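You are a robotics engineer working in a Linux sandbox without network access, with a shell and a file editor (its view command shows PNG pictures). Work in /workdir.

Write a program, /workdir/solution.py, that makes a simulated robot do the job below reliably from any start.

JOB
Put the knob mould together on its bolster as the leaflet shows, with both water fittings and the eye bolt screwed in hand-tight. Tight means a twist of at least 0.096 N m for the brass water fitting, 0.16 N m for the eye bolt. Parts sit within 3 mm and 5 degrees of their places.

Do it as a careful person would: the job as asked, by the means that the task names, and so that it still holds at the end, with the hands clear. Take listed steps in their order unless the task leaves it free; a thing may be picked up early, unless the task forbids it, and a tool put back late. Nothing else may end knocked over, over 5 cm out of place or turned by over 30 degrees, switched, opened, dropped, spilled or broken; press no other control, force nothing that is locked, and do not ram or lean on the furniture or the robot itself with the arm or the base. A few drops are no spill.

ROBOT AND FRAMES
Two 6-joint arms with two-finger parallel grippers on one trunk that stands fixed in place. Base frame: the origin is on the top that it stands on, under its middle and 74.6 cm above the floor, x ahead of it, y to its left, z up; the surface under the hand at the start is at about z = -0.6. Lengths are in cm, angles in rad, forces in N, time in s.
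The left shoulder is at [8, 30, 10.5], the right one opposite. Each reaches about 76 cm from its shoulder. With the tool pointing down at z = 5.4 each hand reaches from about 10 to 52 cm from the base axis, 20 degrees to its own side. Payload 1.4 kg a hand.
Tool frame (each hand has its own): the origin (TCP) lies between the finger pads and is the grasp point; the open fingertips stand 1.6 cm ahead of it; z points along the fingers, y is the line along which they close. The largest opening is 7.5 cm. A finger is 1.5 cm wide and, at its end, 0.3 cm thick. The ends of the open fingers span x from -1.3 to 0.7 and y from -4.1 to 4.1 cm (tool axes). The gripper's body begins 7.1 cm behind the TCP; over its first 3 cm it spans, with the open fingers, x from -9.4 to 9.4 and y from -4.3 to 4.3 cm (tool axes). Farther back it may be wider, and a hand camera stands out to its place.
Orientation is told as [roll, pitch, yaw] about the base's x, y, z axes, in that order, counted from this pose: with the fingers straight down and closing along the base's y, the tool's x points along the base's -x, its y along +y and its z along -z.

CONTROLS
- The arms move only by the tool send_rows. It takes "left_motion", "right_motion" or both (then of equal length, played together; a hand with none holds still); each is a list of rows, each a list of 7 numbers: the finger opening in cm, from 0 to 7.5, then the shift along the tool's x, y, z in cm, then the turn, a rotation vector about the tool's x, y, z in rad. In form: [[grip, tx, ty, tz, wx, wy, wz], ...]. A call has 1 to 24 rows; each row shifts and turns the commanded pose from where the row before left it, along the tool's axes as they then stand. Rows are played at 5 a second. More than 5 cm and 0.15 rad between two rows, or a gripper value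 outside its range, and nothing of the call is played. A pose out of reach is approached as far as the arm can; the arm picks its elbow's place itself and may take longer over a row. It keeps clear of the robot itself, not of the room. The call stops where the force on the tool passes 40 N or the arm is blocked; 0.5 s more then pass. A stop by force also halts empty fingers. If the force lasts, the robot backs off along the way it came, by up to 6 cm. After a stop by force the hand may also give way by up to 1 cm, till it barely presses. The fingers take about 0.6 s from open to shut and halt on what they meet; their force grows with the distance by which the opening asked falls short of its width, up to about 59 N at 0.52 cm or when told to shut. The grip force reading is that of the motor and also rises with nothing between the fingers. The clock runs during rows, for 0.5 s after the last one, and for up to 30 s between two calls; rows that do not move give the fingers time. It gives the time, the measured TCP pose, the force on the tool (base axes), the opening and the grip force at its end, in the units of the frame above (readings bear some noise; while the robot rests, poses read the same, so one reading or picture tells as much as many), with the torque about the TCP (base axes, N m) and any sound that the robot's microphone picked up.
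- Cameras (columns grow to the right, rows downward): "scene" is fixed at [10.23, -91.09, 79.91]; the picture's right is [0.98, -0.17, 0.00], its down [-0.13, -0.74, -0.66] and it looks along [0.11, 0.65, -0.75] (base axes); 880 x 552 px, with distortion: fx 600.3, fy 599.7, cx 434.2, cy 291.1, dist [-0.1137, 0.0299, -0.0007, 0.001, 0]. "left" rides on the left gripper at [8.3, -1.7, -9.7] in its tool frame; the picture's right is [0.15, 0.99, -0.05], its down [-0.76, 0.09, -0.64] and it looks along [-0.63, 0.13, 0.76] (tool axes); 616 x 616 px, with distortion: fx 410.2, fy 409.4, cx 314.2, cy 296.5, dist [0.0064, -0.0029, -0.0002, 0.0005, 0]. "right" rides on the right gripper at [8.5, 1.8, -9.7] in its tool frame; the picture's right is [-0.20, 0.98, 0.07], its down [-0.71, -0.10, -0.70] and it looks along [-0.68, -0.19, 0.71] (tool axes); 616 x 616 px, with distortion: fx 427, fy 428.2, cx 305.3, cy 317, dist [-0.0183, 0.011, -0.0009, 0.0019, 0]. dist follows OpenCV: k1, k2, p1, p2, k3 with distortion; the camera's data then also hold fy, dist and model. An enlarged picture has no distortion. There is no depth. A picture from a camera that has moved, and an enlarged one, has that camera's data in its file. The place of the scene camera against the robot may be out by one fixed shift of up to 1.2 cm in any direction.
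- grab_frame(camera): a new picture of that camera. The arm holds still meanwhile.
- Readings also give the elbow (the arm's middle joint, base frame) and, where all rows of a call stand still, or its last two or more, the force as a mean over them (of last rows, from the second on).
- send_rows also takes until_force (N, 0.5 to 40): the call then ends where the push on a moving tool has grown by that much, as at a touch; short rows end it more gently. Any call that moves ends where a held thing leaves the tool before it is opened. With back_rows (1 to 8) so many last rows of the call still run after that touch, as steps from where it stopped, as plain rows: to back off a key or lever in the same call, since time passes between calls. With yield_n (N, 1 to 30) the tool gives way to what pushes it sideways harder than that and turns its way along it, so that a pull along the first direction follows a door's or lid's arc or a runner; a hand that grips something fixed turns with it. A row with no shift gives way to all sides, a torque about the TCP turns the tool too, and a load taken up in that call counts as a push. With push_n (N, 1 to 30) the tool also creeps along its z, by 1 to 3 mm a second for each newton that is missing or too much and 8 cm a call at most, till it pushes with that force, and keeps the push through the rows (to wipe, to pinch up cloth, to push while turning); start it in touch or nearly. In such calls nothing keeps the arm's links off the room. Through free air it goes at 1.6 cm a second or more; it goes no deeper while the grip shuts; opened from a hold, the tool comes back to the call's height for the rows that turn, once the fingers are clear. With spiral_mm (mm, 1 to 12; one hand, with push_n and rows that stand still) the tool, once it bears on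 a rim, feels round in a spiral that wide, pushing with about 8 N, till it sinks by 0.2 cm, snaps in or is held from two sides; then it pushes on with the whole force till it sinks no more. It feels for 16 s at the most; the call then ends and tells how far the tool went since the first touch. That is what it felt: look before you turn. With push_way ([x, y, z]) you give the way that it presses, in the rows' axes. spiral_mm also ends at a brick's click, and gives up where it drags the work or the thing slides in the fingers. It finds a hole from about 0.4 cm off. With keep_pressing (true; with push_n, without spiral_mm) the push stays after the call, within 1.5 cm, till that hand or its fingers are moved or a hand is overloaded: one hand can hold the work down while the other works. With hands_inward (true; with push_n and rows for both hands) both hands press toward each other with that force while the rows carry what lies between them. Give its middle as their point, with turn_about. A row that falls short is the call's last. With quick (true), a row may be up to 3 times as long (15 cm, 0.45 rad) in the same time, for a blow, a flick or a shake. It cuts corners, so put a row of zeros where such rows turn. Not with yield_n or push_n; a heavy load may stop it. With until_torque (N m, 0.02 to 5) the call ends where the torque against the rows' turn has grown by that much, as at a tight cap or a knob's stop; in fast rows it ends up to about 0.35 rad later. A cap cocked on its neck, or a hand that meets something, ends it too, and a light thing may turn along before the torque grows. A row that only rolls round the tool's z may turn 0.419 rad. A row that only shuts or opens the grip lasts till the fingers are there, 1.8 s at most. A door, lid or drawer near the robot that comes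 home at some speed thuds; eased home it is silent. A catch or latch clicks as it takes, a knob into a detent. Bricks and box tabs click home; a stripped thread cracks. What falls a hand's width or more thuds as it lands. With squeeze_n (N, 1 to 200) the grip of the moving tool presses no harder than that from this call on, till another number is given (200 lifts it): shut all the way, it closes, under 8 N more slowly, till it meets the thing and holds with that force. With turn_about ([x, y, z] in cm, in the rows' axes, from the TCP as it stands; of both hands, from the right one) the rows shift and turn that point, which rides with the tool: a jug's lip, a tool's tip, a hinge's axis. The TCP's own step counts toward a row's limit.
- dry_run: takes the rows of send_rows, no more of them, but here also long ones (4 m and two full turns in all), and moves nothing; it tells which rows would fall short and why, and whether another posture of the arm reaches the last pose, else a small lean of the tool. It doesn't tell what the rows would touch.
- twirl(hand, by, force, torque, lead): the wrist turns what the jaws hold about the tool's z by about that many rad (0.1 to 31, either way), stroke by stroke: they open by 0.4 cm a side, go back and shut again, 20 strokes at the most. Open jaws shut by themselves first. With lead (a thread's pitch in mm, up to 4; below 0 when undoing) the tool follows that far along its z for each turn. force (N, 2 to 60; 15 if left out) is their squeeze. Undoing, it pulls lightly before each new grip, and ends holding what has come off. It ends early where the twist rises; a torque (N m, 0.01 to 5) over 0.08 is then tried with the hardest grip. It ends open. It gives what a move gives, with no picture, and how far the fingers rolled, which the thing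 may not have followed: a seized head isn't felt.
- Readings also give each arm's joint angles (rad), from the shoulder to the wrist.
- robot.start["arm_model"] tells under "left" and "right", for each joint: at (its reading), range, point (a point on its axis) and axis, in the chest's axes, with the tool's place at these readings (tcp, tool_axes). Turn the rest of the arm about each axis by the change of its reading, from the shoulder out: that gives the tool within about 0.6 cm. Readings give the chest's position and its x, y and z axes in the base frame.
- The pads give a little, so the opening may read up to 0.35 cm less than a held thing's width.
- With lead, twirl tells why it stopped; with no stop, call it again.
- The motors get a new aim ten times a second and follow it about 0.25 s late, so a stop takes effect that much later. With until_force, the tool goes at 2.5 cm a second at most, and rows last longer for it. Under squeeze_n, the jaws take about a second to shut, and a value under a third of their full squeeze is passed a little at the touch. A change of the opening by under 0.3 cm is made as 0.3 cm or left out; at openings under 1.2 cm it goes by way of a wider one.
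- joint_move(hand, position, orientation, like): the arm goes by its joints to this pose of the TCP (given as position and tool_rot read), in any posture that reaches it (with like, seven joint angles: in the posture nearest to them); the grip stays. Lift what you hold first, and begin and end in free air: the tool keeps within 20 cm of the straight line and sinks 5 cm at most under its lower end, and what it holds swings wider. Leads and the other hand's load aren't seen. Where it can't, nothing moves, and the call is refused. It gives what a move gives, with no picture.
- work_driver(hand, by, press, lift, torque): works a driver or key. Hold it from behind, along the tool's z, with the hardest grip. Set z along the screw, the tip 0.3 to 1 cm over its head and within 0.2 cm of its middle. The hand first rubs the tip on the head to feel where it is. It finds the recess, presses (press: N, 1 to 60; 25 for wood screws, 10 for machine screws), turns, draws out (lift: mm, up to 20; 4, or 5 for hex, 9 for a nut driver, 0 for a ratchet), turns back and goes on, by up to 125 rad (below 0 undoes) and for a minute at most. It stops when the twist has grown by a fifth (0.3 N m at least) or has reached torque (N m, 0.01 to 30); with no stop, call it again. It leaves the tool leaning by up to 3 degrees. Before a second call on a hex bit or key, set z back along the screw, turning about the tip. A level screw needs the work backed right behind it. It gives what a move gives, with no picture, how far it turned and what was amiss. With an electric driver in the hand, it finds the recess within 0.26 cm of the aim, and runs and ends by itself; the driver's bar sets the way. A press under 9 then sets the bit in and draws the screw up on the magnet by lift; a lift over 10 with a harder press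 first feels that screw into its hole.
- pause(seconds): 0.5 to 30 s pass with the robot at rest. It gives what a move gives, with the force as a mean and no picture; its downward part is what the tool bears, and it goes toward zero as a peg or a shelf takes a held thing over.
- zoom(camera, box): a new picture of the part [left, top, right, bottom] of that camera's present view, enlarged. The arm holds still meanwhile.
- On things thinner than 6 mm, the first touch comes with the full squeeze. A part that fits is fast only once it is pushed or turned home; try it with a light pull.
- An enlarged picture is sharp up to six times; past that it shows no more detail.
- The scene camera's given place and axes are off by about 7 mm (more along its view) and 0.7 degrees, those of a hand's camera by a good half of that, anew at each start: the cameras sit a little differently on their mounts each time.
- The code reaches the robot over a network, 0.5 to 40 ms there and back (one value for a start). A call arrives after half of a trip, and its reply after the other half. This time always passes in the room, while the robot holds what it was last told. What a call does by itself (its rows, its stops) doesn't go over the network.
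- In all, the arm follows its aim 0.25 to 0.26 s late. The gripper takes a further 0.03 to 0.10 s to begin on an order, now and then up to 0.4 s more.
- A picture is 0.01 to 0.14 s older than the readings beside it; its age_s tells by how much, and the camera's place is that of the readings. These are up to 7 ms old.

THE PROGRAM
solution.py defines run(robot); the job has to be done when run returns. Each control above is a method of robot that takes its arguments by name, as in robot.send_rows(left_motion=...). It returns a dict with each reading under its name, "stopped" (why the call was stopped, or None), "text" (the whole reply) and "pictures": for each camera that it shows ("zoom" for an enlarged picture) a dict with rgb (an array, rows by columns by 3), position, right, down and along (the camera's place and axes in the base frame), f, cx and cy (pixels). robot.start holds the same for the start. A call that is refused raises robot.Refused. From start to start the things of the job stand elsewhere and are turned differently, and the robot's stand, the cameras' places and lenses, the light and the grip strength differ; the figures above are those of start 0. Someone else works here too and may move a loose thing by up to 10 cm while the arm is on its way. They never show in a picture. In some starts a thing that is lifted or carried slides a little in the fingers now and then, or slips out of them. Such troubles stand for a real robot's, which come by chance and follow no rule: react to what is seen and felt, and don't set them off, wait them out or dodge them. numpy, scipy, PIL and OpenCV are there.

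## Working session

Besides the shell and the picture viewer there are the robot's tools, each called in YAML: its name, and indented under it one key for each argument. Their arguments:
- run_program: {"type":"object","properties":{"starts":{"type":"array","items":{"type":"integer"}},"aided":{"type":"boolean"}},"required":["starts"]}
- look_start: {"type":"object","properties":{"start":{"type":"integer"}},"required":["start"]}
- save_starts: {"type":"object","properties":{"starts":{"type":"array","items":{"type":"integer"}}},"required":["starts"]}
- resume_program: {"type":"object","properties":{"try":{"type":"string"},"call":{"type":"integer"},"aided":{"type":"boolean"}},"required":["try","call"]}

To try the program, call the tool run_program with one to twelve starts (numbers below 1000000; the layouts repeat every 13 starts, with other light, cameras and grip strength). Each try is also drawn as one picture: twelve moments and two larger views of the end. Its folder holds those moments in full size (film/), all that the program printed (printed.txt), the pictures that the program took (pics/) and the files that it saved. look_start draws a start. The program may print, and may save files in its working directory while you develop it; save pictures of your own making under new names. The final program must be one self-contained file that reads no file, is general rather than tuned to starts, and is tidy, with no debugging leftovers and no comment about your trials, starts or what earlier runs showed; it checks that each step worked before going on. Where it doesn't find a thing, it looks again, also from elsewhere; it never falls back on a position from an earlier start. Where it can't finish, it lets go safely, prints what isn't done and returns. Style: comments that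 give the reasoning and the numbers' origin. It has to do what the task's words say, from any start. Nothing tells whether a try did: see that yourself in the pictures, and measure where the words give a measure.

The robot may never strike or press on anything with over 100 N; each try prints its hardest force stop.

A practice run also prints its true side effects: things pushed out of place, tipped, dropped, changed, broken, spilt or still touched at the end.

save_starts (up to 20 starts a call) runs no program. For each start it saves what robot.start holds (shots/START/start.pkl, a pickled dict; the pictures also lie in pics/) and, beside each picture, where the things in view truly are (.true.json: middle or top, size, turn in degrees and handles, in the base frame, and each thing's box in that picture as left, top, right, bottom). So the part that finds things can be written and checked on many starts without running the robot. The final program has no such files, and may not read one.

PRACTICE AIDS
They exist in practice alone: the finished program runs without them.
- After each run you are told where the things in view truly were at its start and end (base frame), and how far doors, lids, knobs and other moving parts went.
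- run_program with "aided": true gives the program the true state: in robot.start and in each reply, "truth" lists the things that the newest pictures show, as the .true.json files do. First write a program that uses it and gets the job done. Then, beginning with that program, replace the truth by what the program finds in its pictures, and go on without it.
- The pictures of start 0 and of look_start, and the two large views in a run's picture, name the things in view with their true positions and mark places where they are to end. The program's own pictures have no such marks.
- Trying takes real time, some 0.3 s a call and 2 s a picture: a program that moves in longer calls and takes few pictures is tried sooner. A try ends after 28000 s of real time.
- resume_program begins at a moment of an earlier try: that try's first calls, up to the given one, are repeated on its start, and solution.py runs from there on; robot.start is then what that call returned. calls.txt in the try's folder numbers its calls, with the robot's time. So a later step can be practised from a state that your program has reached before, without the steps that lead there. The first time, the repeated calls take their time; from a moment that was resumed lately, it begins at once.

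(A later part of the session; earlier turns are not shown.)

```bash
cd /workdir && cat src/00_head.py src/10_shape.py src/20_parts.py
```

```text
"""Assembles the knob mould on its bolster, with the right arm.

Lengths are in cm, angles in rad.  A "pose" is a 4 x 4 matrix.
"""
from contextlib import suppress

import cv2
import numpy as np
from scipy.optimize import least_squares
from scipy.spatial import ConvexHull
from scipy.spatial.transform import Rotation

PI = np.pi
DEG = PI / 180


class Trouble(Exception):
    """A step did not work out."""


class Lost(Trouble):
    """A thing is nowhere to be seen, so it is no use trying again."""


# ------------------------------------------------------------------------------------- poses

DOWN = np.diag([-1.0, 1.0, -1.0, 1.0])      # the tool's axes at roll = pitch = yaw = 0


def pose(place=(0, 0, 0), turn=(0, 0, 0)):
    """The pose with this origin and this rotation vector."""
    out = np.eye(4)
    out[:3, :3] = cv2.Rodrigues(np.array(turn, float))[0]
    out[:3, 3] = place
    return out


def at(x=0.0, y=0.0, z=0.0, yaw=0.0):
    return pose((x, y, z), (0, 0, yaw))


def hand_at(point, yaw, lean=0.0):
    """The tool pointing down at that point; lean swings the fingertips away from the camera."""
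    return at(*point, yaw) @ pose(turn=(0, -lean, 0)) @ DOWN


def raised(frame, height):
    return at(z=height) @ frame


def from_six(six):
    return pose(six[:3], six[3:])


def to_six(frame):
    return np.r_[frame[:3, 3], Rotation.from_matrix(frame[:3, :3]).as_rotvec()]


def inv(frame):
    out = np.eye(4)
    out[:3, :3] = frame[:3, :3].T
    out[:3, 3] = -frame[:3, 3] @ frame[:3, :3]
    return out


def carry(frame, points):
    return np.asarray(points, float) @ frame[:3, :3].T + frame[:3, 3]


def gap(start, end):
    """Shift and rotation vector, both in the outer axes, that take start to end."""
    turn = Rotation.from_matrix(end[:3, :3] @ start[:3, :3].T).as_rotvec()
    return np.r_[end[:3, 3] - start[:3, 3], turn]


def nudged(frame, six):
    """The inverse of gap: frame, shifted and turned about its own origin in the outer axes."""
    out = pose(turn=six[3:]) @ frame
    out[:3, 3] = frame[:3, 3] + six[:3]
    return out


def wrap(angle, period=2 * PI):
    return (angle + period / 2) % period - period / 2


def yaw_of(frame):
    return np.arctan2(-frame[0, 1], frame[1, 1])


def tilt_of(frame):
    return np.arccos(np.clip(frame[2, 2], -1, 1))


def norm(vectors):
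    return np.linalg.norm(vectors, axis=-1)


def unit(vectors):
    return vectors / np.maximum(norm(vectors), 1e-9)[..., None]


def square(count, pitch):
    """A level grid of count by count points about the origin."""
    ticks = (np.arange(count) - (count - 1) / 2) * pitch
    return np.array([(x, y, 0) for x in ticks for y in ticks])


# ------------------------------------------------------------------------------------ shapes

class Shape:
    """A rigid thing as the camera sees it: points on its edges, and convex blocks that hide.

    A row of edges holds a point, the edge's direction, the normals of the two faces that meet
    there, whether it is a crease (else it shows only as an outline) and its block's number.
    """

    def __init__(self):
        self.edges = np.zeros((0, 14))
        self.blocks = []            # the face planes of each block
        self.corners = []           # the corner points of each block

    def block(self, points):
        hull = ConvexHull(np.reshape(points, (-1, 3)))
        self.blocks.append(np.unique(hull.equations.round(4), axis=0))
        self.corners.append(hull.points[hull.vertices])
        return self

    def lines(self, start, end, left, right, crease, step=0.25):
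        """Adds straight edges to the last block, with a point every step."""
        crease = np.broadcast_to(crease, np.shape(start)[:-1]).ravel()
        start, end, left, right = (np.broadcast_to(a, np.shape(start)).reshape(-1, 3)
                                   for a in (start, end, left, right))
        count = np.maximum(1, np.round(norm(end - start) / step + 0.013)).astype(int)
        i = np.repeat(np.arange(len(count)), count)
        share = np.concatenate([(np.arange(n) + 0.5) / n for n in count])[:, None]
        rows = np.c_[start[i] + share * (end - start)[i], unit(end - start)[i], left[i], right[i],
                     crease[i], np.full(len(i), len(self.blocks) - 1)]
        self.edges = np.vstack([self.edges, rows])
        return self

    def skin(self, loops, before, after, step=0.25):
        """Adds the edges of a surface spanned over loops; before and after are the normals of
        the faces that lie beyond its first and last loop."""
        loops = np.array(loops, float)
        onward = np.roll(loops, -1, axis=1)
        faces = unit(np.cross(onward[:-1] - loops[:-1], loops[1:] - loops[:-1]))
        ends = [np.broadcast_to(n, loops[:1].shape) for n in (before, after)]
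        sides = np.concatenate([ends[0], faces, ends[1]])
        self.lines(loops, onward, sides[:-1], sides[1:], True, step)
        if len(faces):
            previous = np.roll(faces, 1, axis=1)
            long = norm(loops[1:] - loops[:-1]) > 0.25
            if long.any():
                self.lines(loops[:-1][long], loops[1:][long], faces[long], previous[long],
                           (faces * previous).sum(-1)[long] < np.cos(35 * DEG), step)
        return self

    def solid(self, *loops, step=0.25):
        """A convex block, from its loops from the bottom up."""
        return self.block(loops).skin(loops, (0, 0, -1), (0, 0, 1), step)

    def hole(self, mouth, throat):
        """A chamfered hole in the top of the last block."""
        inward = unit(np.cross((0, 0, 1), np.roll(throat, -1, axis=0) - throat))
        return self.skin([mouth, throat], (0, 0, 1), inward)

    def mark(self, loop):
        """An outline drawn on the top of the last block."""
        return self.skin([loop], (0, 0, 1), (0, 0, 1))

    def turned(self, *profile, sides=32):
        """A convex block of revolution, from its (radius, height) pairs."""
        return self.solid(*(disc(radius, z, sides=sides) for radius, z in profile), step=0.18)

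    def add(self, other, frame=np.eye(4), scale=1.0):
        """Takes in another shape, scaled and then set at that pose."""
        edges = other.edges.copy()
        edges[:, :3] = carry(frame, scale * edges[:, :3])
        edges[:, 3:12] = (edges[:, 3:12].reshape(-1, 3) @ frame[:3, :3].T).reshape(-1, 9)
        edges[:, 13] += len(self.blocks)
        self.edges = np.vstack([self.edges, edges])
        for corners in other.corners:
            self.block(carry(frame, scale * corners))
        return self

    def hides(self, points, eye, own=None, margin=0.0):
        """Which points have a block, grown by margin, between them and the eye."""
        hidden = np.zeros(len(points), bool)
        rays = eye - points
        for number, (planes, corners) in enumerate(zip(self.blocks, self.corners)):
            middle = corners.mean(0)
            near = norm(np.cross(middle - points, unit(rays))) < norm(corners - middle).max() + margin
            near &= ~hidden if own is None else ~hidden & (own != number)
            if near.any():
                outside = points[near] @ planes[:, :3].T + planes[:, 3] - margin
                closing = rays[near] @ planes[:, :3].T
                cross = -outside / np.where(closing == 0, 1e-9, closing)
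                enter = np.where(closing < 0, cross, 0).max(1)
                leave = np.where(closing >= 0, cross, 1).min(1)
                hidden[near] = np.maximum(enter, 0) < np.minimum(leave, 1)
        return hidden

    def distance(self, points):
        """About how far the nearest of these points is from the shape; below 0 inside it."""
        return min((points @ planes[:, :3].T + planes[:, 3]).max(1).min(initial=99) for planes in self.blocks)

    def seen_from(self, eye):
        """Points and directions of the edges that show from there."""
        edges = self.edges
        rays = eye - edges[:, :3]
        left, right = (edges[:, 6:9] * rays).sum(1) > 0, (edges[:, 9:12] * rays).sum(1) > 0
        edges = edges[np.where(edges[:, 12] > 0, left | right, left != right)]
        return edges[~self.hides(edges[:, :3], eye, edges[:, 13], -0.01), :6]


def disc(radius, z, x=0.0, y=0.0, sides=32):
    angle = np.arange(sides) * 2 * PI / sides
    return np.c_[x + radius * np.cos(angle), y + radius * np.sin(angle), np.full(sides, z)]


def oblong(half_x, half_y, z, x=0.0, y=0.0):
    return np.array([[x + i * half_x, y + j * half_y, z] for i, j in ((1, -1), (1, 1), (-1, 1), (-1, -1))])


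def rounded(half_x, half_y, radius, z):
    angle = (np.arange(12) % 3 / 2 + np.arange(12) // 3 - 1) * PI / 2
    corners = np.repeat(oblong(half_x - radius, half_y - radius, z), 3, axis=0)
    return corners + radius * np.c_[np.cos(angle), np.sin(angle), np.zeros(12)]


# ------------------------------------------------------------------------------------- parts
# The measures are taken from the cameras' pictures of the parts.  The whole kit is some percent
# larger or smaller from start to start; Bench.calibrate finds by how much.

BOLSTER_HEIGHT = 3.5
TIP = 1.457                         # the fingertips stand this far ahead of the TCP
FINGERTIPS = np.array([[0.7, 0, TIP], [-0.55, 0, TIP]])


def bolster_shape():
    """Origin in the middle of the top, x towards the OUT port, y towards the eye bolt's hole."""
    shape = Shape().solid(rounded(9, 7, 0.4, -BOLSTER_HEIGHT), rounded(9, 7, 0.4, -0.1),
                          rounded(8.9, 6.9, 0.3, 0), step=0.4)
    shape.edges = shape.edges[shape.edges[:, 2] > -0.11]    # the dark foot has no sure outline
    for x in (-2.5, 2.5):
        shape.hole(oblong(1.62, 1.62, 0, x), oblong(1.52, 1.52, -0.1, x))
    for x, y, radius in ((-5.8, 0, 0.81), (5.8, 0, 0.66), (-5, -5.2, 0.515), (5, -5.2, 0.515), (0, 5.2, 0.415)):
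        shape.hole(disc(radius + 0.1, 0, x, y, 24), disc(radius, -0.1, x, y, 24))
    return shape


def holder_shape(half_x, half_y, height):
    return Shape().solid(rounded(half_x, half_y, 0.3, 0), rounded(half_x, half_y, 0.3, height))


def plate_shape():
    shape = Shape().solid(rounded(7.5, 2.75, 0.35, 0), rounded(7.5, 2.75, 0.35, 2.73),
                          rounded(7.43, 2.68, 0.28, 2.8), step=0.4)
    for x, radius in ((-5.8, 0.815), (5.8, 0.66), (0, 0.515)):
        shape.hole(disc(radius + 0.08, 2.8, x, 0, 24), disc(radius, 2.72, x, 0, 24))
    return shape


def core_shape(round_top):
    shape = Shape().solid(oblong(1.35, 1.35, 0), oblong(1.5, 1.5, 0.15), oblong(1.5, 1.5, 2.2), step=0.18)
    if round_top:
        return shape.turned((1.3, 2.2), (1.25, 3.6), (1.1, 3.8), sides=12)
    return shape.solid(oblong(0.75, 1.3, 2.2), oblong(0.75, 1.3, 3.6), oblong(0.6, 1.15, 3.8), step=0.18)


def pillar_shape(radius, length):
    shank = [(radius, z) for z in (0.12, 3.2, 3.29, 3.9, 3.99, 4.6, 4.69, length - 1.0)]      # with its grooves
    return Shape().turned((radius - 0.12, 0), *shank, (radius - 0.223, length))


def fitting_shape():
    shape = Shape().turned((0.42, 0), (0.5, 0.08), (0.5, 0.9)).turned((0.98, 0.9), (0.98, 2.0), sides=6)
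    return shape.turned(*((0.47, z) for z in (2.0, 2.57, 2.77, 3.28)), (0.35, 3.4)).mark(disc(0.29, 3.41))


def eye_bolt_shape():
    shape = Shape().turned((0.3, 0), (0.4, 0.1), (0.4, 1.3)).turned((1.0, 1.3), (1.0, 1.7))
    tube = -np.arange(16) * PI / 8
    section = np.c_[1.4 + 0.4 * np.cos(tube), 0.4 * np.sin(tube), np.zeros(16)]
    loops = [carry(pose((0, 0, 3.5), (0, -angle, 0)), section) for angle in np.linspace(0, 2 * PI, 25)]
    for start, end in zip(loops, loops[1:]):
        faces = unit(np.cross(np.roll(start, -1, axis=0) - start, end - start))
        shape.block([start, end]).lines(start, end, faces, np.roll(faces, 1, axis=0), False)
    return shape


def bush_shape():
    shape = Shape().turned((0.41, 0), (0.5, 0.09), (0.5, 2.7))
    return shape.turned((1.4, 2.7), (1.4, 4.15), (1.25, 4.3)).mark(disc(0.71, 4.3))


def ring_shape():
    return Shape().turned((2.6, 0), (2.6, 1.3), sides=48).hole(disc(1.55, 1.3), disc(1.43, 1.18))


def finger_outline(opening):
    """The fingers' outline as the hand's camera sees it, in the tool's frame."""
    outline = np.array([(-4.67, 0.21, -3.2), (-2.47, 0.05, -0.8), (-0.49, -0.015, 1.405), (0.673, 0, TIP),
                        (0.673, 0.28, TIP), (0.665, 0.77, -1.25), (0.665, 1.58, -3.2)]) + (0, opening / 2, 0)
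    shape = Shape()
    for points in (outline, outline * (1, -1, 1)):
        for start, end, step in zip(points, points[1:], (0.15, 0.15, 0.1, 0.03, 0.1, 0.15)):
            shape.lines(start[None], end[None], (1, 0, 0), (1, 0, 0), True, step)
    return shape


def fingers_shape(opening):
    levels = [[(x, opening / 2 + y, z) for x in (0.7, back) for y in (0, thickness)]
              for back, thickness, z in ((-0.55, 0.3, 1.5), (-2.9, 0.8, -1.25), (-7, 2.7, -5.6))]
    shape = Shape()
    for finger in (np.array(levels), np.array(levels) * (1, -1, 1)):
        shape.block(finger[:2]).block(finger[1:])
    return shape


# The gripper's body and the camera on its bracket, in the tool's frame.  With the fingertips on
# the table, the one touches it at a lean of 36 degrees and the other at 51 degrees.
BODY = Shape().block([oblong(5.2, 6.5, z, -4.2) for z in (-5.4, -14)])
BULK = Shape().add(BODY).block([oblong(half, 2.5, z, half, 1.8) for half, z in ((4.4, -9.3), (5.2, -11.2), (5.2, -14))])


class Thing:
    """Something that is sought on the bench.  It looks the same every period degrees.

    lies: how it may lie after a fall, each as its tilt and its turn about its own axis, in degrees.
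    """

    def __init__(self, name, shape, scale, period, lies=()):
        self.name = name
        self.shape = Shape().add(shape, scale=scale)
        self.period = period * DEG
        corners = np.vstack(self.shape.corners)
        self.corners = corners[ConvexHull(corners).vertices]
        self.height = corners[:, 2].max()
        self.middle = np.array([0, 0, (self.height + corners[:, 2].min()) / 2])
        self.radius = norm(corners - self.middle).max()
        self.girth = norm(corners[:, :2]).max()
        self.rests = [self.resting(tilt, turn) for tilt, turn in [(0, 0), *lies]]
        self.twin = None            # another thing that it could be taken for
        self.home = None            # where it was seen first
        self.pose = None
        self.lost = True            # it has to be looked for
        self.fallen = False         # it may not be upright any more

    def resting(self, tilt, turn):
        """Its pose on a level top, with its middle over the origin, tilted towards x."""
        frame = at(yaw=PI / 2) @ pose(turn=(tilt * DEG, 0, 0)) @ at(yaw=turn * DEG)
        return at(*-carry(frame, self.middle)[:2], -carry(frame, self.corners)[:, 2].min()) @ frame

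    def spread(self):
        """How far its true pose may be from a guess."""
        return [0.5] * 3 + [0.12] * 3 if self.fallen else [0.5, 0.5, 0.25, 0.006, 0.006, 0.12]

    def seen_at(self, frame):
        self.pose = frame if tilt_of(frame) > 0.07 else at(*frame[:3, 3], yaw_of(frame))
        self.home = self.pose if self.home is None else self.home
        self.lost = False


class Holder(Thing):
    def __init__(self, name, scale, size, period, slots, parts):
        super().__init__(name, holder_shape(*size), scale, period)
        self.slots = scale * np.array(slots)
        self.parts = parts          # those that stand in it, in any order


class Part(Thing):
    """One part of the mould.  Its origin is the middle of its foot."""

    def __init__(self, name, shape, scale, period, seat, tips, grips,
                 entry=0.0, bite=0.5, push=0.6, twist=0.0, stands=0.0, waist=0.0, lies=()):
        super().__init__(name, shape, scale, period, lies)
        self.seat = scale * np.array(seat)      # its place, in the bolster's frame
        self.tips = scale * tips                # the fingertips' height over its foot, when held
        self.waist = scale * waist              # how far from its foot it is taken when it lies
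        self.grips = [(yaw * DEG, scale * width) for yaw, width in grips]
        self.depth = scale * (entry - seat[2])  # how far above its seat it meets the mould
        self.bite = bite                        # sunk in by so much, it stays there by itself
        self.push = push                        # how far the command may lead it to get it started
        self.twist = twist                      # N m that make it tight, if it has a thread
        self.stands = scale * stands            # its foot's height over the table, in its holder
        self.turns = np.arange(0, 360, ROUND if twist else period) * DEG    # the ways round that fit
        self.done = False

    def grasps(self):
        """The ways to take it as it stands or lies: the tool's pose in its frame, and the width."""
        if tilt_of(self.pose) < 0.5 or not self.waist:
            for yaw, width in self.grips:
                for lean in np.arange(0, 0.71, 0.1):
                    yield hand_at((0, 0, self.tips + 0.67 * np.sin(lean)), yaw, lean) @ at(z=-TIP), width
            return
        up = self.pose[2, :3]
        yaw = np.arctan2(up[1], up[0])
        section = self.shape.edges[np.abs(self.shape.edges[:, 2] - self.waist) < 0.4, :2]
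        width = np.ptp(section @ (-np.sin(yaw), np.cos(yaw)))
        across = [(hand_at((0, 0, self.waist), yaw + turn, lean), width)
                  for turn in (0, PI) for lean in np.arange(-PI, PI, 0.05)]
        # Along a wall there is room only at its ends.
        endwise = [(hand_at(self.middle, yaw, -PI / 2) @ at(yaw=turn), self.height) for turn in (-PI / 2, PI / 2)]
        for grasp, width in across + endwise:
            grasp = grasp @ at(-0.1, 0, 0.3 - TIP)
            clear = (carry(grasp, FINGERTIPS) @ up).min() - (self.corners @ up).min()
            yield at(*up * max(0, 0.12 - clear)) @ grasp, width


ROUND = 20                          # the steps, in degrees, in which round things are turned


def every(step, width, first=0):
    """Grips all round a part: their yaw in its frame, and the width that the fingers meet."""
    return [(yaw, width) for yaw in range(first, 360, step)]


def make_kit(scale):
    """The parts in the order of the leaflet's steps 2 to 8 (step 1 is the bolster), and the holders."""
    side, head = [(tilt, 0) for tilt in (90, 22, 45, 68, 112, 135)], [(180, 0)]      # it may lean on something
    sides = side + [(tilt, 90) for tilt, _ in side]
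    fittings = [Part(f"{port} water fitting", fitting_shape(), scale, 60, (x, -5.2, -0.85), 1.2, every(60, 1.7),
                     bite=0.17, twist=0.096, stands=0.7, waist=1.45, lies=side)
                for port, x in (("IN", -5), ("OUT", 5))]
    eye_bolt = Part("eye bolt", eye_bolt_shape(), scale, 180, (0, 5.2, -1.27), 2.2, every(180, 0.8),
                    bite=0.17, twist=0.16, stands=1.85, waist=3.5, lies=[(100, 0)] + side[1:])
    cores = [Part("round core", core_shape(True), scale, 90, (-2.5, 0, -2.2), 2.65, every(30, 2.5, 15),
                  waist=1.75, lies=side + head),
             Part("oblong core", core_shape(False), scale, 180, (2.5, 0, -2.2), 2.65,
                  every(180, 2.6) + every(180, 1.5, 90), waist=1.75, lies=sides)]
    pillars = [Part(f"{kind} pillar", pillar_shape(radius, length), scale, ROUND, (x, 0, -2.15), 2.8,
                    every(ROUND, 2 * radius), stands=0.3, waist=3.6, lies=side)
               for kind, radius, length, x in (("thick", 0.8, 6.4, -5.8), ("thin", 0.65, 5.7, 5.8))]
    plate = Part("cavity plate", plate_shape(), scale, 360, (0, 0, 0), 1.0, every(180, 5.5),
                 entry=4.25, bite=1.3, lies=[(tilt, turn) for tilt in (15, 30) for turn in range(0, 360, 45)])
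    # The bush is a press fit from the hole's mouth on.
    bush = Part("sprue bush", bush_shape(), scale, ROUND, (0, 0, 0.1), 3.15, every(ROUND, 2.8),
                entry=2.8, push=2.5, stands=0.4, waist=3.4, lies=side + head)
    ring = Part("locating ring", ring_shape(), scale, ROUND, (0, 0, 2.8), 0.4, every(ROUND, 5.2),
                entry=4.4, lies=side[1:3])
    for first, second in (cores, pillars):
        first.twin, second.twin = second, first
    holders = [Holder("square holder", scale, (5.5, 5.5, 1.6), 90, square(2, 6), fittings + pillars),
               Holder("long holder", scale, (5.5, 2.3, 3.1), 180, [(-2.8, 0, 0), (2.8, 0, 0)], [bush, eye_bolt])]
    return fittings + [eye_bolt] + cores + pillars + [plate, bush, ring], holders
```

```bash
cd /workdir && cat src/30_view.py src/40_kin.py src/50_arm.py
```

```text
# ---------------------------------------------------------------------------------- pictures

class View:
    """A picture with its lens, and the pose (eye) from which it was taken."""

    def __init__(self, picture, eye, hand=()):
        # The slight blur takes the edge off the cameras' grain.
        self.image = cv2.GaussianBlur(picture["rgb"].astype(np.float32), (0, 0), 0.6)
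        self.size = np.array(self.image.shape[1::-1])
        self.focal = np.array([picture["f"], picture.get("fy", picture["f"])])
        self.centre = np.array([picture["cx"], picture["cy"]])
        self.dist = np.array(picture.get("dist", np.zeros(5)), float)
        self.eye = eye
        self.hand = list(hand)      # (shape, pose in the camera's frame) of what rides along
        self.fresh = np.ones(self.image.shape[:2], np.uint8)    # 1 where its edges count
        self.fields = {}

    def project(self, points):
        local = carry(inv(self.eye), points)
        depth = np.maximum(local[..., 2], 0.1)
        x, y = local[..., 0] / depth, local[..., 1] / depth
        k1, k2, p1, p2, k3 = self.dist
        r = np.minimum(x * x + y * y, 2.0)
        bent = [x * k + 2 * p1 * x * y + p2 * (r + 2 * x * x), y * k + p1 * (r + 2 * y * y) + 2 * p2 * x * y]
        return np.stack(bent, -1) * self.focal + self.centre

    def inside(self, pixels):
        return ((pixels > 3) & (pixels < self.size - 4)).all(-1)

    def sample(self, layer, pixels):
        column, row = np.moveaxis(np.clip(pixels.round(), 0, self.size - 1).astype(int), -1, 0)
        return layer[row, column]

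    def pixels_per_cm(self, point):
        return self.focal[0] / max(carry(inv(self.eye), point)[2], 3.0)

    def shows(self, points, others=()):
        """Which points lie in the picture, hidden neither by the hand nor by the other things."""
        clear = self.inside(self.project(points))
        for shape, frame in [(s, self.eye @ f) for s, f in self.hand] + list(others):
            back = inv(frame)
            clear[clear] = ~shape.hides(carry(back, points[clear]), carry(back, self.eye[:3, 3]), margin=0.08)
        return clear

    def edges_of(self, shape, frame, others=()):
        edges = shape.seen_from(carry(inv(frame), self.eye[:3, 3]))
        return edges[self.shows(carry(frame, edges[:, :3]), others)]

    def across(self, edges, frame):
        """Where these edge points fall in the picture, and the direction across each edge."""
        pixels = self.project(carry(frame, edges[:, :3]))
        along = unit(self.project(carry(frame, edges[:, :3] + 0.01 * edges[:, 3:])) - pixels)
        return pixels, along[:, ::-1] * (1, -1)

    def nearest_edges(self, pixels, normals, reach):
        """How far along each normal the picture has an edge, and how clear it is (0 to 1)."""
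        span = np.ceil(reach) + 1.5
        steps = np.arange(-span, span + 0.01, 0.5)
        profile = 0
        for aside in (-1.5, 0.0, 1.5):
            line = pixels + aside * normals[:, ::-1] * (1, -1)
            spots = (line[:, None] + steps[None, :, None] * normals[:, None]).astype(np.float32)
            profile = profile + cv2.remap(self.image, spots[..., 0], spots[..., 1], cv2.INTER_CUBIC,
                                          borderMode=cv2.BORDER_REPLICATE) / 3
        slope = np.sqrt(((profile[:, 2:] - profile[:, :-2]) ** 2).mean(-1))
        a, b, c = slope[:, :-2], slope[:, 1:-1], slope[:, 2:]
        steps = steps[2:-2]
        # Grain makes slopes of up to 2 grey levels a pixel; one of 10 is a plain edge.
        merit = np.where((b >= a) & (b > c) & (b > 2.0), np.sqrt(b) * np.exp(-(steps / reach) ** 2), 0)
        pick = np.arange(len(merit)), merit.argmax(1)
        a, b, c, found = a[pick], b[pick], c[pick], merit[pick] * self.sample(self.fresh, pixels) > 0
        offset = steps[pick[1]] + 0.25 * (a - c) / np.minimum(a - 2 * b + c, -1e-6)
        return np.where(found, offset, 0), np.where(found, np.clip((b - 1.5) / 8.5, 0, 1), 0)

    def edge_field(self, slop):
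        """A coarse map for each of 12 directions: how surely (in percent) an edge runs so within slop pixels."""
        slop = 2 ** (round(2 * np.log2(max(slop, 2))) / 2)
        if slop not in self.fields:
            shrink = min(1, 4 / slop)
            image = cv2.resize(self.image, None, fx=shrink, fy=shrink, interpolation=cv2.INTER_AREA)
            image, span = cv2.GaussianBlur(image, (0, 0), 0.2 * slop * shrink), slop * shrink
            gx, gy = (cv2.Sobel(image, -1, *order, scale=1 / 8) for order in ((1, 0), (0, 1)))
            slope = np.sqrt(((gx + 1j * gy) ** 2).mean(-1))     # squared, as an edge may be dark on either side
            thin = cv2.Canny(np.int16(10 * slope.real), np.int16(10 * slope.imag), 15, 30, L2gradient=True) > 0
            normal, layers = np.angle(slope), []
            for direction in range(12):
                others = ~thin | (np.abs(wrap(normal - direction * PI / 12, PI)) > 0.3)
                near = np.exp(-(cv2.distanceTransform(np.uint8(others), cv2.DIST_L2, 3).clip(0, 3 * span) / span) ** 2)
                near -= 0.9 * cv2.blur(near, (int(14 * span),) * 2)     # amid clutter, an edge says little
                layers.append(np.int8(100 * cv2.resize(near, None, fx=1.5 / span, fy=1.5 / span)))
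            self.fields[slop] = np.array(layers) * (cv2.resize(self.fresh, layers[0].shape[::-1]) > 0)
        return self.fields[slop]

    def likeness(self, edges, frame, shifts, slop):
        """How well the picture shows these edges, within slop cm, for each shift of their pose."""
        edges = edges[::len(edges) // 100 + 1]
        field = self.edge_field(slop * self.pixels_per_cm(frame[:3, 3]))
        directions = np.round(np.angle(self.across(edges, frame)[1] @ (1, 1j)) * 12 / PI).astype(int) % 12
        pixels = self.project(carry(frame, edges[:, :3]) + shifts[:, None])
        column, row = np.moveaxis((np.clip((pixels + 0.5) / self.size, 0, 0.999) * field.shape[:0:-1]).astype(int), -1, 0)
        return (field[directions, row, column] * self.inside(pixels)).sum(1) / (100 * max(len(edges), 1))

    def on_mat(self, points):
        """Which points show the green of the bench's mat, under any of the cameras' colour casts."""
        red, green, blue = self.sample(self.image, self.project(points)).T
        return (green > 1.2 * red) & (green > 0.95 * blue)

    def compare(self, old, spared):
        """Lets only those edges count that lie where the picture differs from an old one from the
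        same place, or within the outline of the spared points."""
        greys = [cv2.createCLAHE(2).apply(view.image.mean(-1).astype(np.uint8)) for view in (self, old)]
        flow = cv2.DISOpticalFlow_create(cv2.DISOPTICAL_FLOW_PRESET_MEDIUM).calc(*greys, None)
        was = cv2.remap(old.image, np.indices(self.size, np.float32).T + flow, None, cv2.INTER_LINEAR,
                        borderMode=cv2.BORDER_REPLICATE)
        now, was = (np.log(cv2.GaussianBlur(image, (0, 0), 1) + 20) for image in (self.image, was))
        was += np.median(now - was)     # the exposure wanders
        small = np.ones((3, 3))
        changed = np.maximum(now - cv2.dilate(was, small), cv2.erode(was, small) - now).max(-1) > 0.13
        self.fresh = cv2.dilate(cv2.erode(changed.astype(np.uint8), small), np.ones((17, 17)))
        cv2.fillConvexPoly(self.fresh, cv2.convexHull(self.project(spared).astype(np.int32)), 1)


TINY = 1e-4
TINY_STEPS = [from_six(step) for step in TINY * np.eye(6)]


def fit(views, shape, guess, spread, reach, others=()):
    """Lays a shape's edges on those in the pictures.

    spread: how far the guess may be off, as six numbers in the shape's own axes.
    reach: how far (cm) from the guess the edges are sought at first; it then shrinks to a pixel,
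    or to the third of a millimetre to which the shapes are known.
    Gives the pose, the share of the visible edge points that found an edge, and their number.
    """
    frame, stiffness = guess, 1 / np.maximum(spread, 1e-5) ** 2
    finest = max(0.035, 1.3 / max(view.pixels_per_cm(guess[:3, 3]) for view in views))
    rounds = max(0, int(np.ceil(np.log(reach / finest) / np.log(1.5))))
    seen_at, share, count = None, 0.0, 0
    for span in [reach] + [reach / 1.5 ** n for n in range(rounds)] + [finest] * 3:
        if seen_at is None or norm(gap(seen_at, frame) * (1, 1, 1, 4, 4, 4)) > 0.1:
            seen_at, seen = frame, [view.edges_of(shape, frame, others) for view in views]
        count = sum(len(edges) for edges in seen)
        if count < 12:
            return frame, 0.0, count
        slopes, offsets, clarity, widths = [], [], [], []
        for view, edges in zip(views, seen):
            if len(edges):
                pixels, normals = view.across(edges, frame)
                width = max(1.3, span * view.pixels_per_cm(frame[:3, 3]))
                offset, clear = view.nearest_edges(pixels, normals, width)
                moved = np.array([carry(frame @ step, edges[:, :3]) for step in TINY_STEPS])
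                slopes.append(((view.project(moved) - pixels) * normals).sum(-1).T / TINY)
                offsets.append(offset)
                clarity.append(clear)
                widths.append(np.full(len(edges), width))
        slopes, offsets, clarity, widths = (np.concatenate(a) for a in (slopes, offsets, clarity, widths))
        strayed, step = to_six(inv(guess) @ frame), np.zeros(6)
        for _ in range(5):          # reweighted least squares, so that foreign edges drop out
            agree = clarity / (1 + ((offsets - slopes @ step) / (0.45 * widths)) ** 2) ** 2
            weighted = slopes.T * agree / widths ** 2
            step = np.linalg.solve(weighted @ slopes + np.diag(stiffness), weighted @ offsets - stiffness * strayed)
        frame, share = frame @ from_six(step), agree.mean()
    return frame, share, count


def best(fits):
    """The fit that explains the most edges."""
    return max(fits, key=lambda found: found[1] * np.sqrt(found[2]))


def track(view, shape, guess, shifts, spread, others=(), reach=0.25):
    """As fit, for a shape that may also stand at any of these shifts from the guess."""
    scores = view.likeness(view.edges_of(shape, guess, others), guess, shifts, 0.1)
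    starts = [np.zeros(3)]
    for _ in range(3):
        scores[norm(shifts - starts[-1]) < 0.25] = -1
        starts.append(shifts[scores.argmax()])
    return best(fit([view], shape, at(*start) @ guess, spread, reach, others) for start in starts)


def top_view(view, z, middle, half, cell):
    """The picture redrawn as a map of the level plane at height z, and where that map is valid."""
    ticks = np.arange(-half, half + cell / 2, cell)
    x, y = np.meshgrid(middle[0] + ticks, middle[1] + ticks)
    points = np.stack([x, y, np.full_like(x, z)], -1)
    pixels = view.project(points).astype(np.float32)
    valid = view.shows(points[::2, ::2].reshape(-1, 3)).reshape(points[::2, ::2].shape[:2])
    valid = cv2.erode(cv2.resize(valid.astype(np.uint8), x.shape), np.ones((3, 3))) > 0
    smooth = cv2.GaussianBlur(view.image, (0, 0), 1.2)
    return cv2.remap(smooth, pixels[..., 0], pixels[..., 1], cv2.INTER_LINEAR), valid, points


def outline_matches(view, shape, z, yaws, count):
    """The best few level poses at height z for a flat-topped shape, by its top edges' directions."""
    cell = 0.25
    middle = view.eye[:2, 3] + 14 * unit(view.eye[:2, 2])
    image, valid, points = top_view(view, z, middle, 24, cell)
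    gx, gy = cv2.Sobel(image, -1, 1, 0), cv2.Sobel(image, -1, 0, 1)
    # Doubled angles, as an edge may be dark on either side; every plain edge counts the same.
    field = np.array([(gx * gx - gy * gy).mean(-1), (2 * gx * gy).mean(-1)])
    field *= valid / (np.hypot(*field) + 30.0 ** 2)
    field = [cv2.GaussianBlur(layer, (0, 0), 1.0) for layer in field]
    edges = shape.edges[(np.abs(shape.edges[:, 2]) < 0.01) & (np.abs(shape.edges[:, 5]) < 0.01)]
    half = int(norm(edges[:, :2]).max() / cell) + 2
    scores = []
    for yaw in yaws:
        spots = np.round(carry(at(yaw=yaw), edges[:, :3])[:, :2] / cell).astype(int) + half
        angle = 2 * (np.arctan2(edges[:, 4], edges[:, 3]) + yaw) + PI
        score = 0
        for layer, part in zip(field, (np.cos(angle), np.sin(angle))):
            kernel = np.zeros((2 * half + 1,) * 2, np.float32)
            np.add.at(kernel, (spots[:, 1], spots[:, 0]), part)
            score = score + cv2.filter2D(layer, -1, kernel, borderType=cv2.BORDER_CONSTANT)
        scores.append(score)
    scores, found = np.array(scores), []
    for _ in range(count):
        k, row, column = np.unravel_index(scores.argmax(), scores.shape)
        found.append(at(*points[row, column], yaws[k]))
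        scores[max(k - 3, 0):k + 4, max(row - 5, 0):row + 6, max(column - 5, 0):column + 6] = -np.inf
    return found


# -------------------------------------------------------------------------------- kinematics

JOINTS = [0, 1, 3, 4, 5, 6]         # the third of the seven listed joints is fixed


class Kinematics:
    """The arm as its motors read it, and as it truly stands.

    The two differ by a zero error in each joint, a small shift of the hand and a tilt of the arm's
    foot.  These 6 + 6 + 2 errors are found anew at each start (Bench.calibrate).
    """

    def __init__(self, start):
        model = start["arm_model"]["right"]
        chest = np.array([0, 0, start["chest position"][2]])
        self.zero = np.array(model["at"])[JOINTS]
        self.limits = np.array(model["range"])[JOINTS]
        self.points = np.array(model["point"])[JOINTS] + chest
        self.axes = unit(np.array(model["axis"])[JOINTS])
        self.tool = pose(np.array(model["tcp"]) + chest,
                         Rotation.from_matrix(np.array(model["tool_axes"]).T).as_rotvec())
        self.foot = self.points[0, :2]
        self.middle = np.array([0.2, 0.1, 1.8, 1.2, PI / 2, 0.0])   # hand down, at half reach
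        self.errors = np.zeros(14)

    def forward(self, joints, true=True):
        return self.chain(joints, true)[0]

    def chain(self, joints, true):
        """The tool's pose, and how it moves with each joint."""
        errors = self.errors * true
        frame, axes, points = pose(turn=(*errors[12:], 0)), [], []
        for axis, point, angle in zip(self.axes, self.points, joints + errors[:6] - self.zero):
            axes.append(frame[:3, :3] @ axis)
            points.append(carry(frame, point))
            link = pose(turn=axis * angle)
            link[:3, 3] = point - link[:3, :3] @ point
            frame = frame @ link
        frame = frame @ self.tool @ from_six(errors[6:12])
        return frame, np.c_[np.cross(axes, frame[:3, 3] - np.array(points)), axes].T

    def radius(self, point):
        return norm(point[:2] - self.foot)

    def bearing(self, point):
        return np.arctan2(point[1] - self.foot[1], point[0] - self.foot[0])

    def polar(self, radius, bearing, z):
        return np.r_[self.foot + radius * np.array([np.cos(bearing), np.sin(bearing)]), z]

    def inverse(self, frame, true=True, near=None):
        """The joints for this tool pose, or None beyond the arm's length."""
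        if near is None:
            bearing = self.bearing(frame[:3, 3])
            near = np.r_[bearing, self.middle[1:5], wrap(bearing - yaw_of(frame))]
        joints = np.array(near, float)
        for _ in range(25):
            now, slopes = self.chain(joints, true)
            miss = gap(now, frame)
            if np.abs(miss).max() < 1e-4:
                return joints
            step = np.linalg.lstsq(slopes, miss, rcond=1e-6)[0]
            joints += step * min(1, 0.4 / np.abs(step).max())
        return None

    def slack(self, joints):
        """How far the joints are from the nearest end of a range, or the hand (in dm) from the
        column that the arm stands on."""
        if joints is None:
            return -1.0
        # By the robot's dry runs, it keeps the camera and the hand's sides 7.4 cm off that column's axis.
        points = carry(self.forward(joints, False), [(9, 1.8, -11), (0, 5.3, -7.5), (0, -5.3, -7.5)])
        room = np.hypot(norm(points[:, :2] - self.foot), np.maximum(points[:, 2] - 12.6, 0)).min() - 7.4
        return min((joints - self.limits[:, 0]).min(), (self.limits[:, 1] - joints).min(), room / 10)

    def reaches(self, frame, slack=0.03):
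        return self.slack(self.inverse(frame)) > slack


# --------------------------------------------------------------------------------------- arm

WIDE = 7.5                          # the fingers' largest opening
MOST_LEAD = np.array([0.8, 0.8, 1.2, 0.04, 0.04, 0.04])     # friction and load hold the tool back by less


def camera_pose(picture):
    axes = np.array([picture["right"], picture["down"], picture["along"]]).T
    return pose(picture["position"], Rotation.from_matrix(axes).as_rotvec())


class Arm:
    """The right arm with its camera.  All poses are true ones, as far as Kinematics knows them."""

    def __init__(self, robot):
        self.robot = robot
        self.kin = Kinematics(robot.start)
        self.note(robot.start)
        self.aim = self.joints      # the commanded joints; the soft arm trails them
        self.grip = WIDE
        self.lens = View(robot.start["pictures"]["right"], np.eye(4))
        self.told_mount = inv(self.kin.forward(self.joints, False)) @ camera_pose(robot.start["pictures"]["right"])
        self.mount = self.told_mount

    def note(self, reply):
        read = pose(reply["right_position"], Rotation.from_euler("xyz", reply["right_tool_rot"]).as_rotvec()) @ DOWN
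        coarse = np.array(reply["right_joint angles"])[JOINTS]
        fine = self.kin.inverse(read, False, coarse)        # the pose is told with more digits
        self.joints = coarse if fine is None else fine
        self.opening, self.squeeze = reply["right_opening"], reply["right_gripper_force"]
        self.force, self.torque = np.array(reply["right_force"]), np.array(reply["right_torque"])

    @property
    def tool(self):
        return self.kin.forward(self.joints)

    @property
    def aimed(self):
        return self.kin.forward(self.aim)

    def play(self, path, **options):
        """Sends the arm through a list of joint angles, a row each.  Tells whether a torque ended it."""
        for first in range(0, len(path), 24):
            piece = list(path[first:first + 24])
            frames = [self.kin.forward(joints, False) for joints in [self.aim] + piece]
            rows = [[float(self.grip), *to_six(inv(a) @ b).tolist()] for a, b in zip(frames, frames[1:])]
            reply = self.robot.send_rows(right_motion=rows, **options)
            self.note(reply)
            stopped = reply["stopped"] or ("out of reach" if "out of reach" in reply["text"] else None)
            self.aim = self.joints if stopped else piece[-1]        # a stop resets the command
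            if stopped and "torque" not in stopped:
                raise Trouble(stopped)
            if stopped:
                return True
            if self.grip and len(piece) > 5:    # the sum of the rows drifts off the command; a free move shows it
                self.aim = 0.75 * self.aim + 0.25 * self.joints
        return False

    def wait(self, seconds):
        self.note(self.robot.pause(seconds=seconds))

    def within_reach(self, frame):
        """That pose, leant outward as far as the wrist needs to get there."""
        bearing = self.kin.bearing(frame[:3, 3])
        for lean in np.arange(0, 1.0, 0.05):
            leant = nudged(frame, np.r_[0, 0, 0, lean * np.sin(bearing), -lean * np.cos(bearing), 0])
            if self.kin.reaches(leant, 0.01):
                return leant
        raise Trouble("the arm does not reach there")

    def solve(self, frames):
        path = [self.aim]
        for frame in frames:
            joints = self.kin.inverse(frame, near=path[-1])
            if self.kin.slack(joints) < min(0, self.kin.slack(self.aim)):
                raise Trouble("the arm does not reach there")
            rows = int(norm(gap(self.kin.forward(path[-1]), frame)[3:]) / 0.14) + 1     # a row may turn by 0.15
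            path.extend(np.linspace(path[-1], joints, rows + 1)[1:])
        return path[1:]

    def slide(self, target, step=1.5, **options):
        """Takes the command there in a straight line, by at most step a row."""
        start = self.aimed
        way = gap(start, target)
        count = int(max(norm(way[:3]) / step, norm(way[3:]) / 0.12)) + 1
        self.play(self.solve([nudged(start, way * (n + 1) / count) for n in range(count)]), **options)

    def rise(self, height, step=0.7):
        self.slide(self.within_reach(raised(self.aimed, height)), step)

    def rolled(self, angle):
        """The command, turned clockwise about the upright through the tool."""
        return at(*self.tool[:3, 3], -angle) @ at(*-self.tool[:3, 3]) @ self.aimed

    def roll_room(self, way):
        """How far the hand can still turn clockwise (way 1) or back (way -1)."""
        angle, joints = -0.04, self.aim
        while self.kin.slack(joints) > min(0.03, self.kin.slack(self.aim) - 0.001):
            angle += 0.04
            joints = self.kin.inverse(self.rolled(way * (angle + 0.04)), near=joints)
        return angle

    def roll(self, angle, pitch=0.0, **options):
        angles = np.linspace(0, angle, int(abs(angle) / 0.12) + 2)[1:]
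        return self.play(self.solve([raised(self.rolled(a), -pitch * a / (2 * PI)) for a in angles]), **options)

    def swing(self, target):
        """Takes the command there in an arc round the arm's foot.  The hand turns as it would with
        all joints going evenly, so the wrist stays in its range."""
        kin, end = self.kin, self.kin.inverse(target)
        if kin.slack(end) < 0:
            raise Trouble("the arm does not reach there")
        spots = [(kin.radius(point), kin.bearing(point), point[2]) for point in (self.aimed[:3, 3], target[:3, 3])]
        count = int(max(norm(gap(self.aimed, target)[:3]) / 2.7, np.abs(end - self.aim).max() / 0.12)) + 2
        frames = [kin.forward(joints) for joints in np.linspace(self.aim, end, count)]
        for frame, spot in zip(frames, np.linspace(*spots, count)):
            frame[:3, 3] = kin.polar(*spot)
        self.play(self.solve([self.within_reach(frame) for frame in frames[1:]]))

    def settle(self, target, within=0.04, tries=7):
        """Moves the command on till the tool itself is there: the joints stick and trail it.
        Tells whether it got there; else something is in its way."""
        for _ in range(tries):
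            miss = gap(self.tool, target)
            if norm(miss[:2]) < within and abs(miss[2]) < 1.5 * within and norm(miss[3:]) < 0.2 * within:
                break
            lead = np.clip(gap(target, self.aimed) + 0.9 * miss, -MOST_LEAD, MOST_LEAD)
            self.slide(nudged(target, lead))
        return norm(gap(self.tool, target)[:3]) < 0.35

    def fingers(self, opening, **options):
        self.grip = min(opening, WIDE)
        self.play([self.aim] * 2, **options)

    def hand(self):
        """What hides part of every picture."""
        return [(shape, inv(self.mount)) for shape in (fingers_shape(self.opening), BODY)]

    def look(self, around=None, radius=0.0):
        """A picture of the hand's camera; with around, an enlarged one of the ball about that point."""
        if around is None:
            picture = self.robot.grab_frame(camera="right")["pictures"]["right"]
        else:
            self.lens.eye = self.tool @ self.mount
            half = np.clip(radius * self.lens.pixels_per_cm(around), 55, self.lens.size.min() / 2)
            middle = np.clip(self.lens.project(around), half, self.lens.size - half)
            box = np.r_[middle - half, middle + half].astype(int).tolist()
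            picture = self.robot.zoom(camera="right", box=box)["pictures"]["zoom"]
        joints = self.kin.inverse(camera_pose(picture) @ inv(self.told_mount), False, self.joints)
        self.joints = self.joints if joints is None else joints
        view = View(picture, self.tool @ self.mount, self.hand())
        view.joints = self.joints
        return view
```

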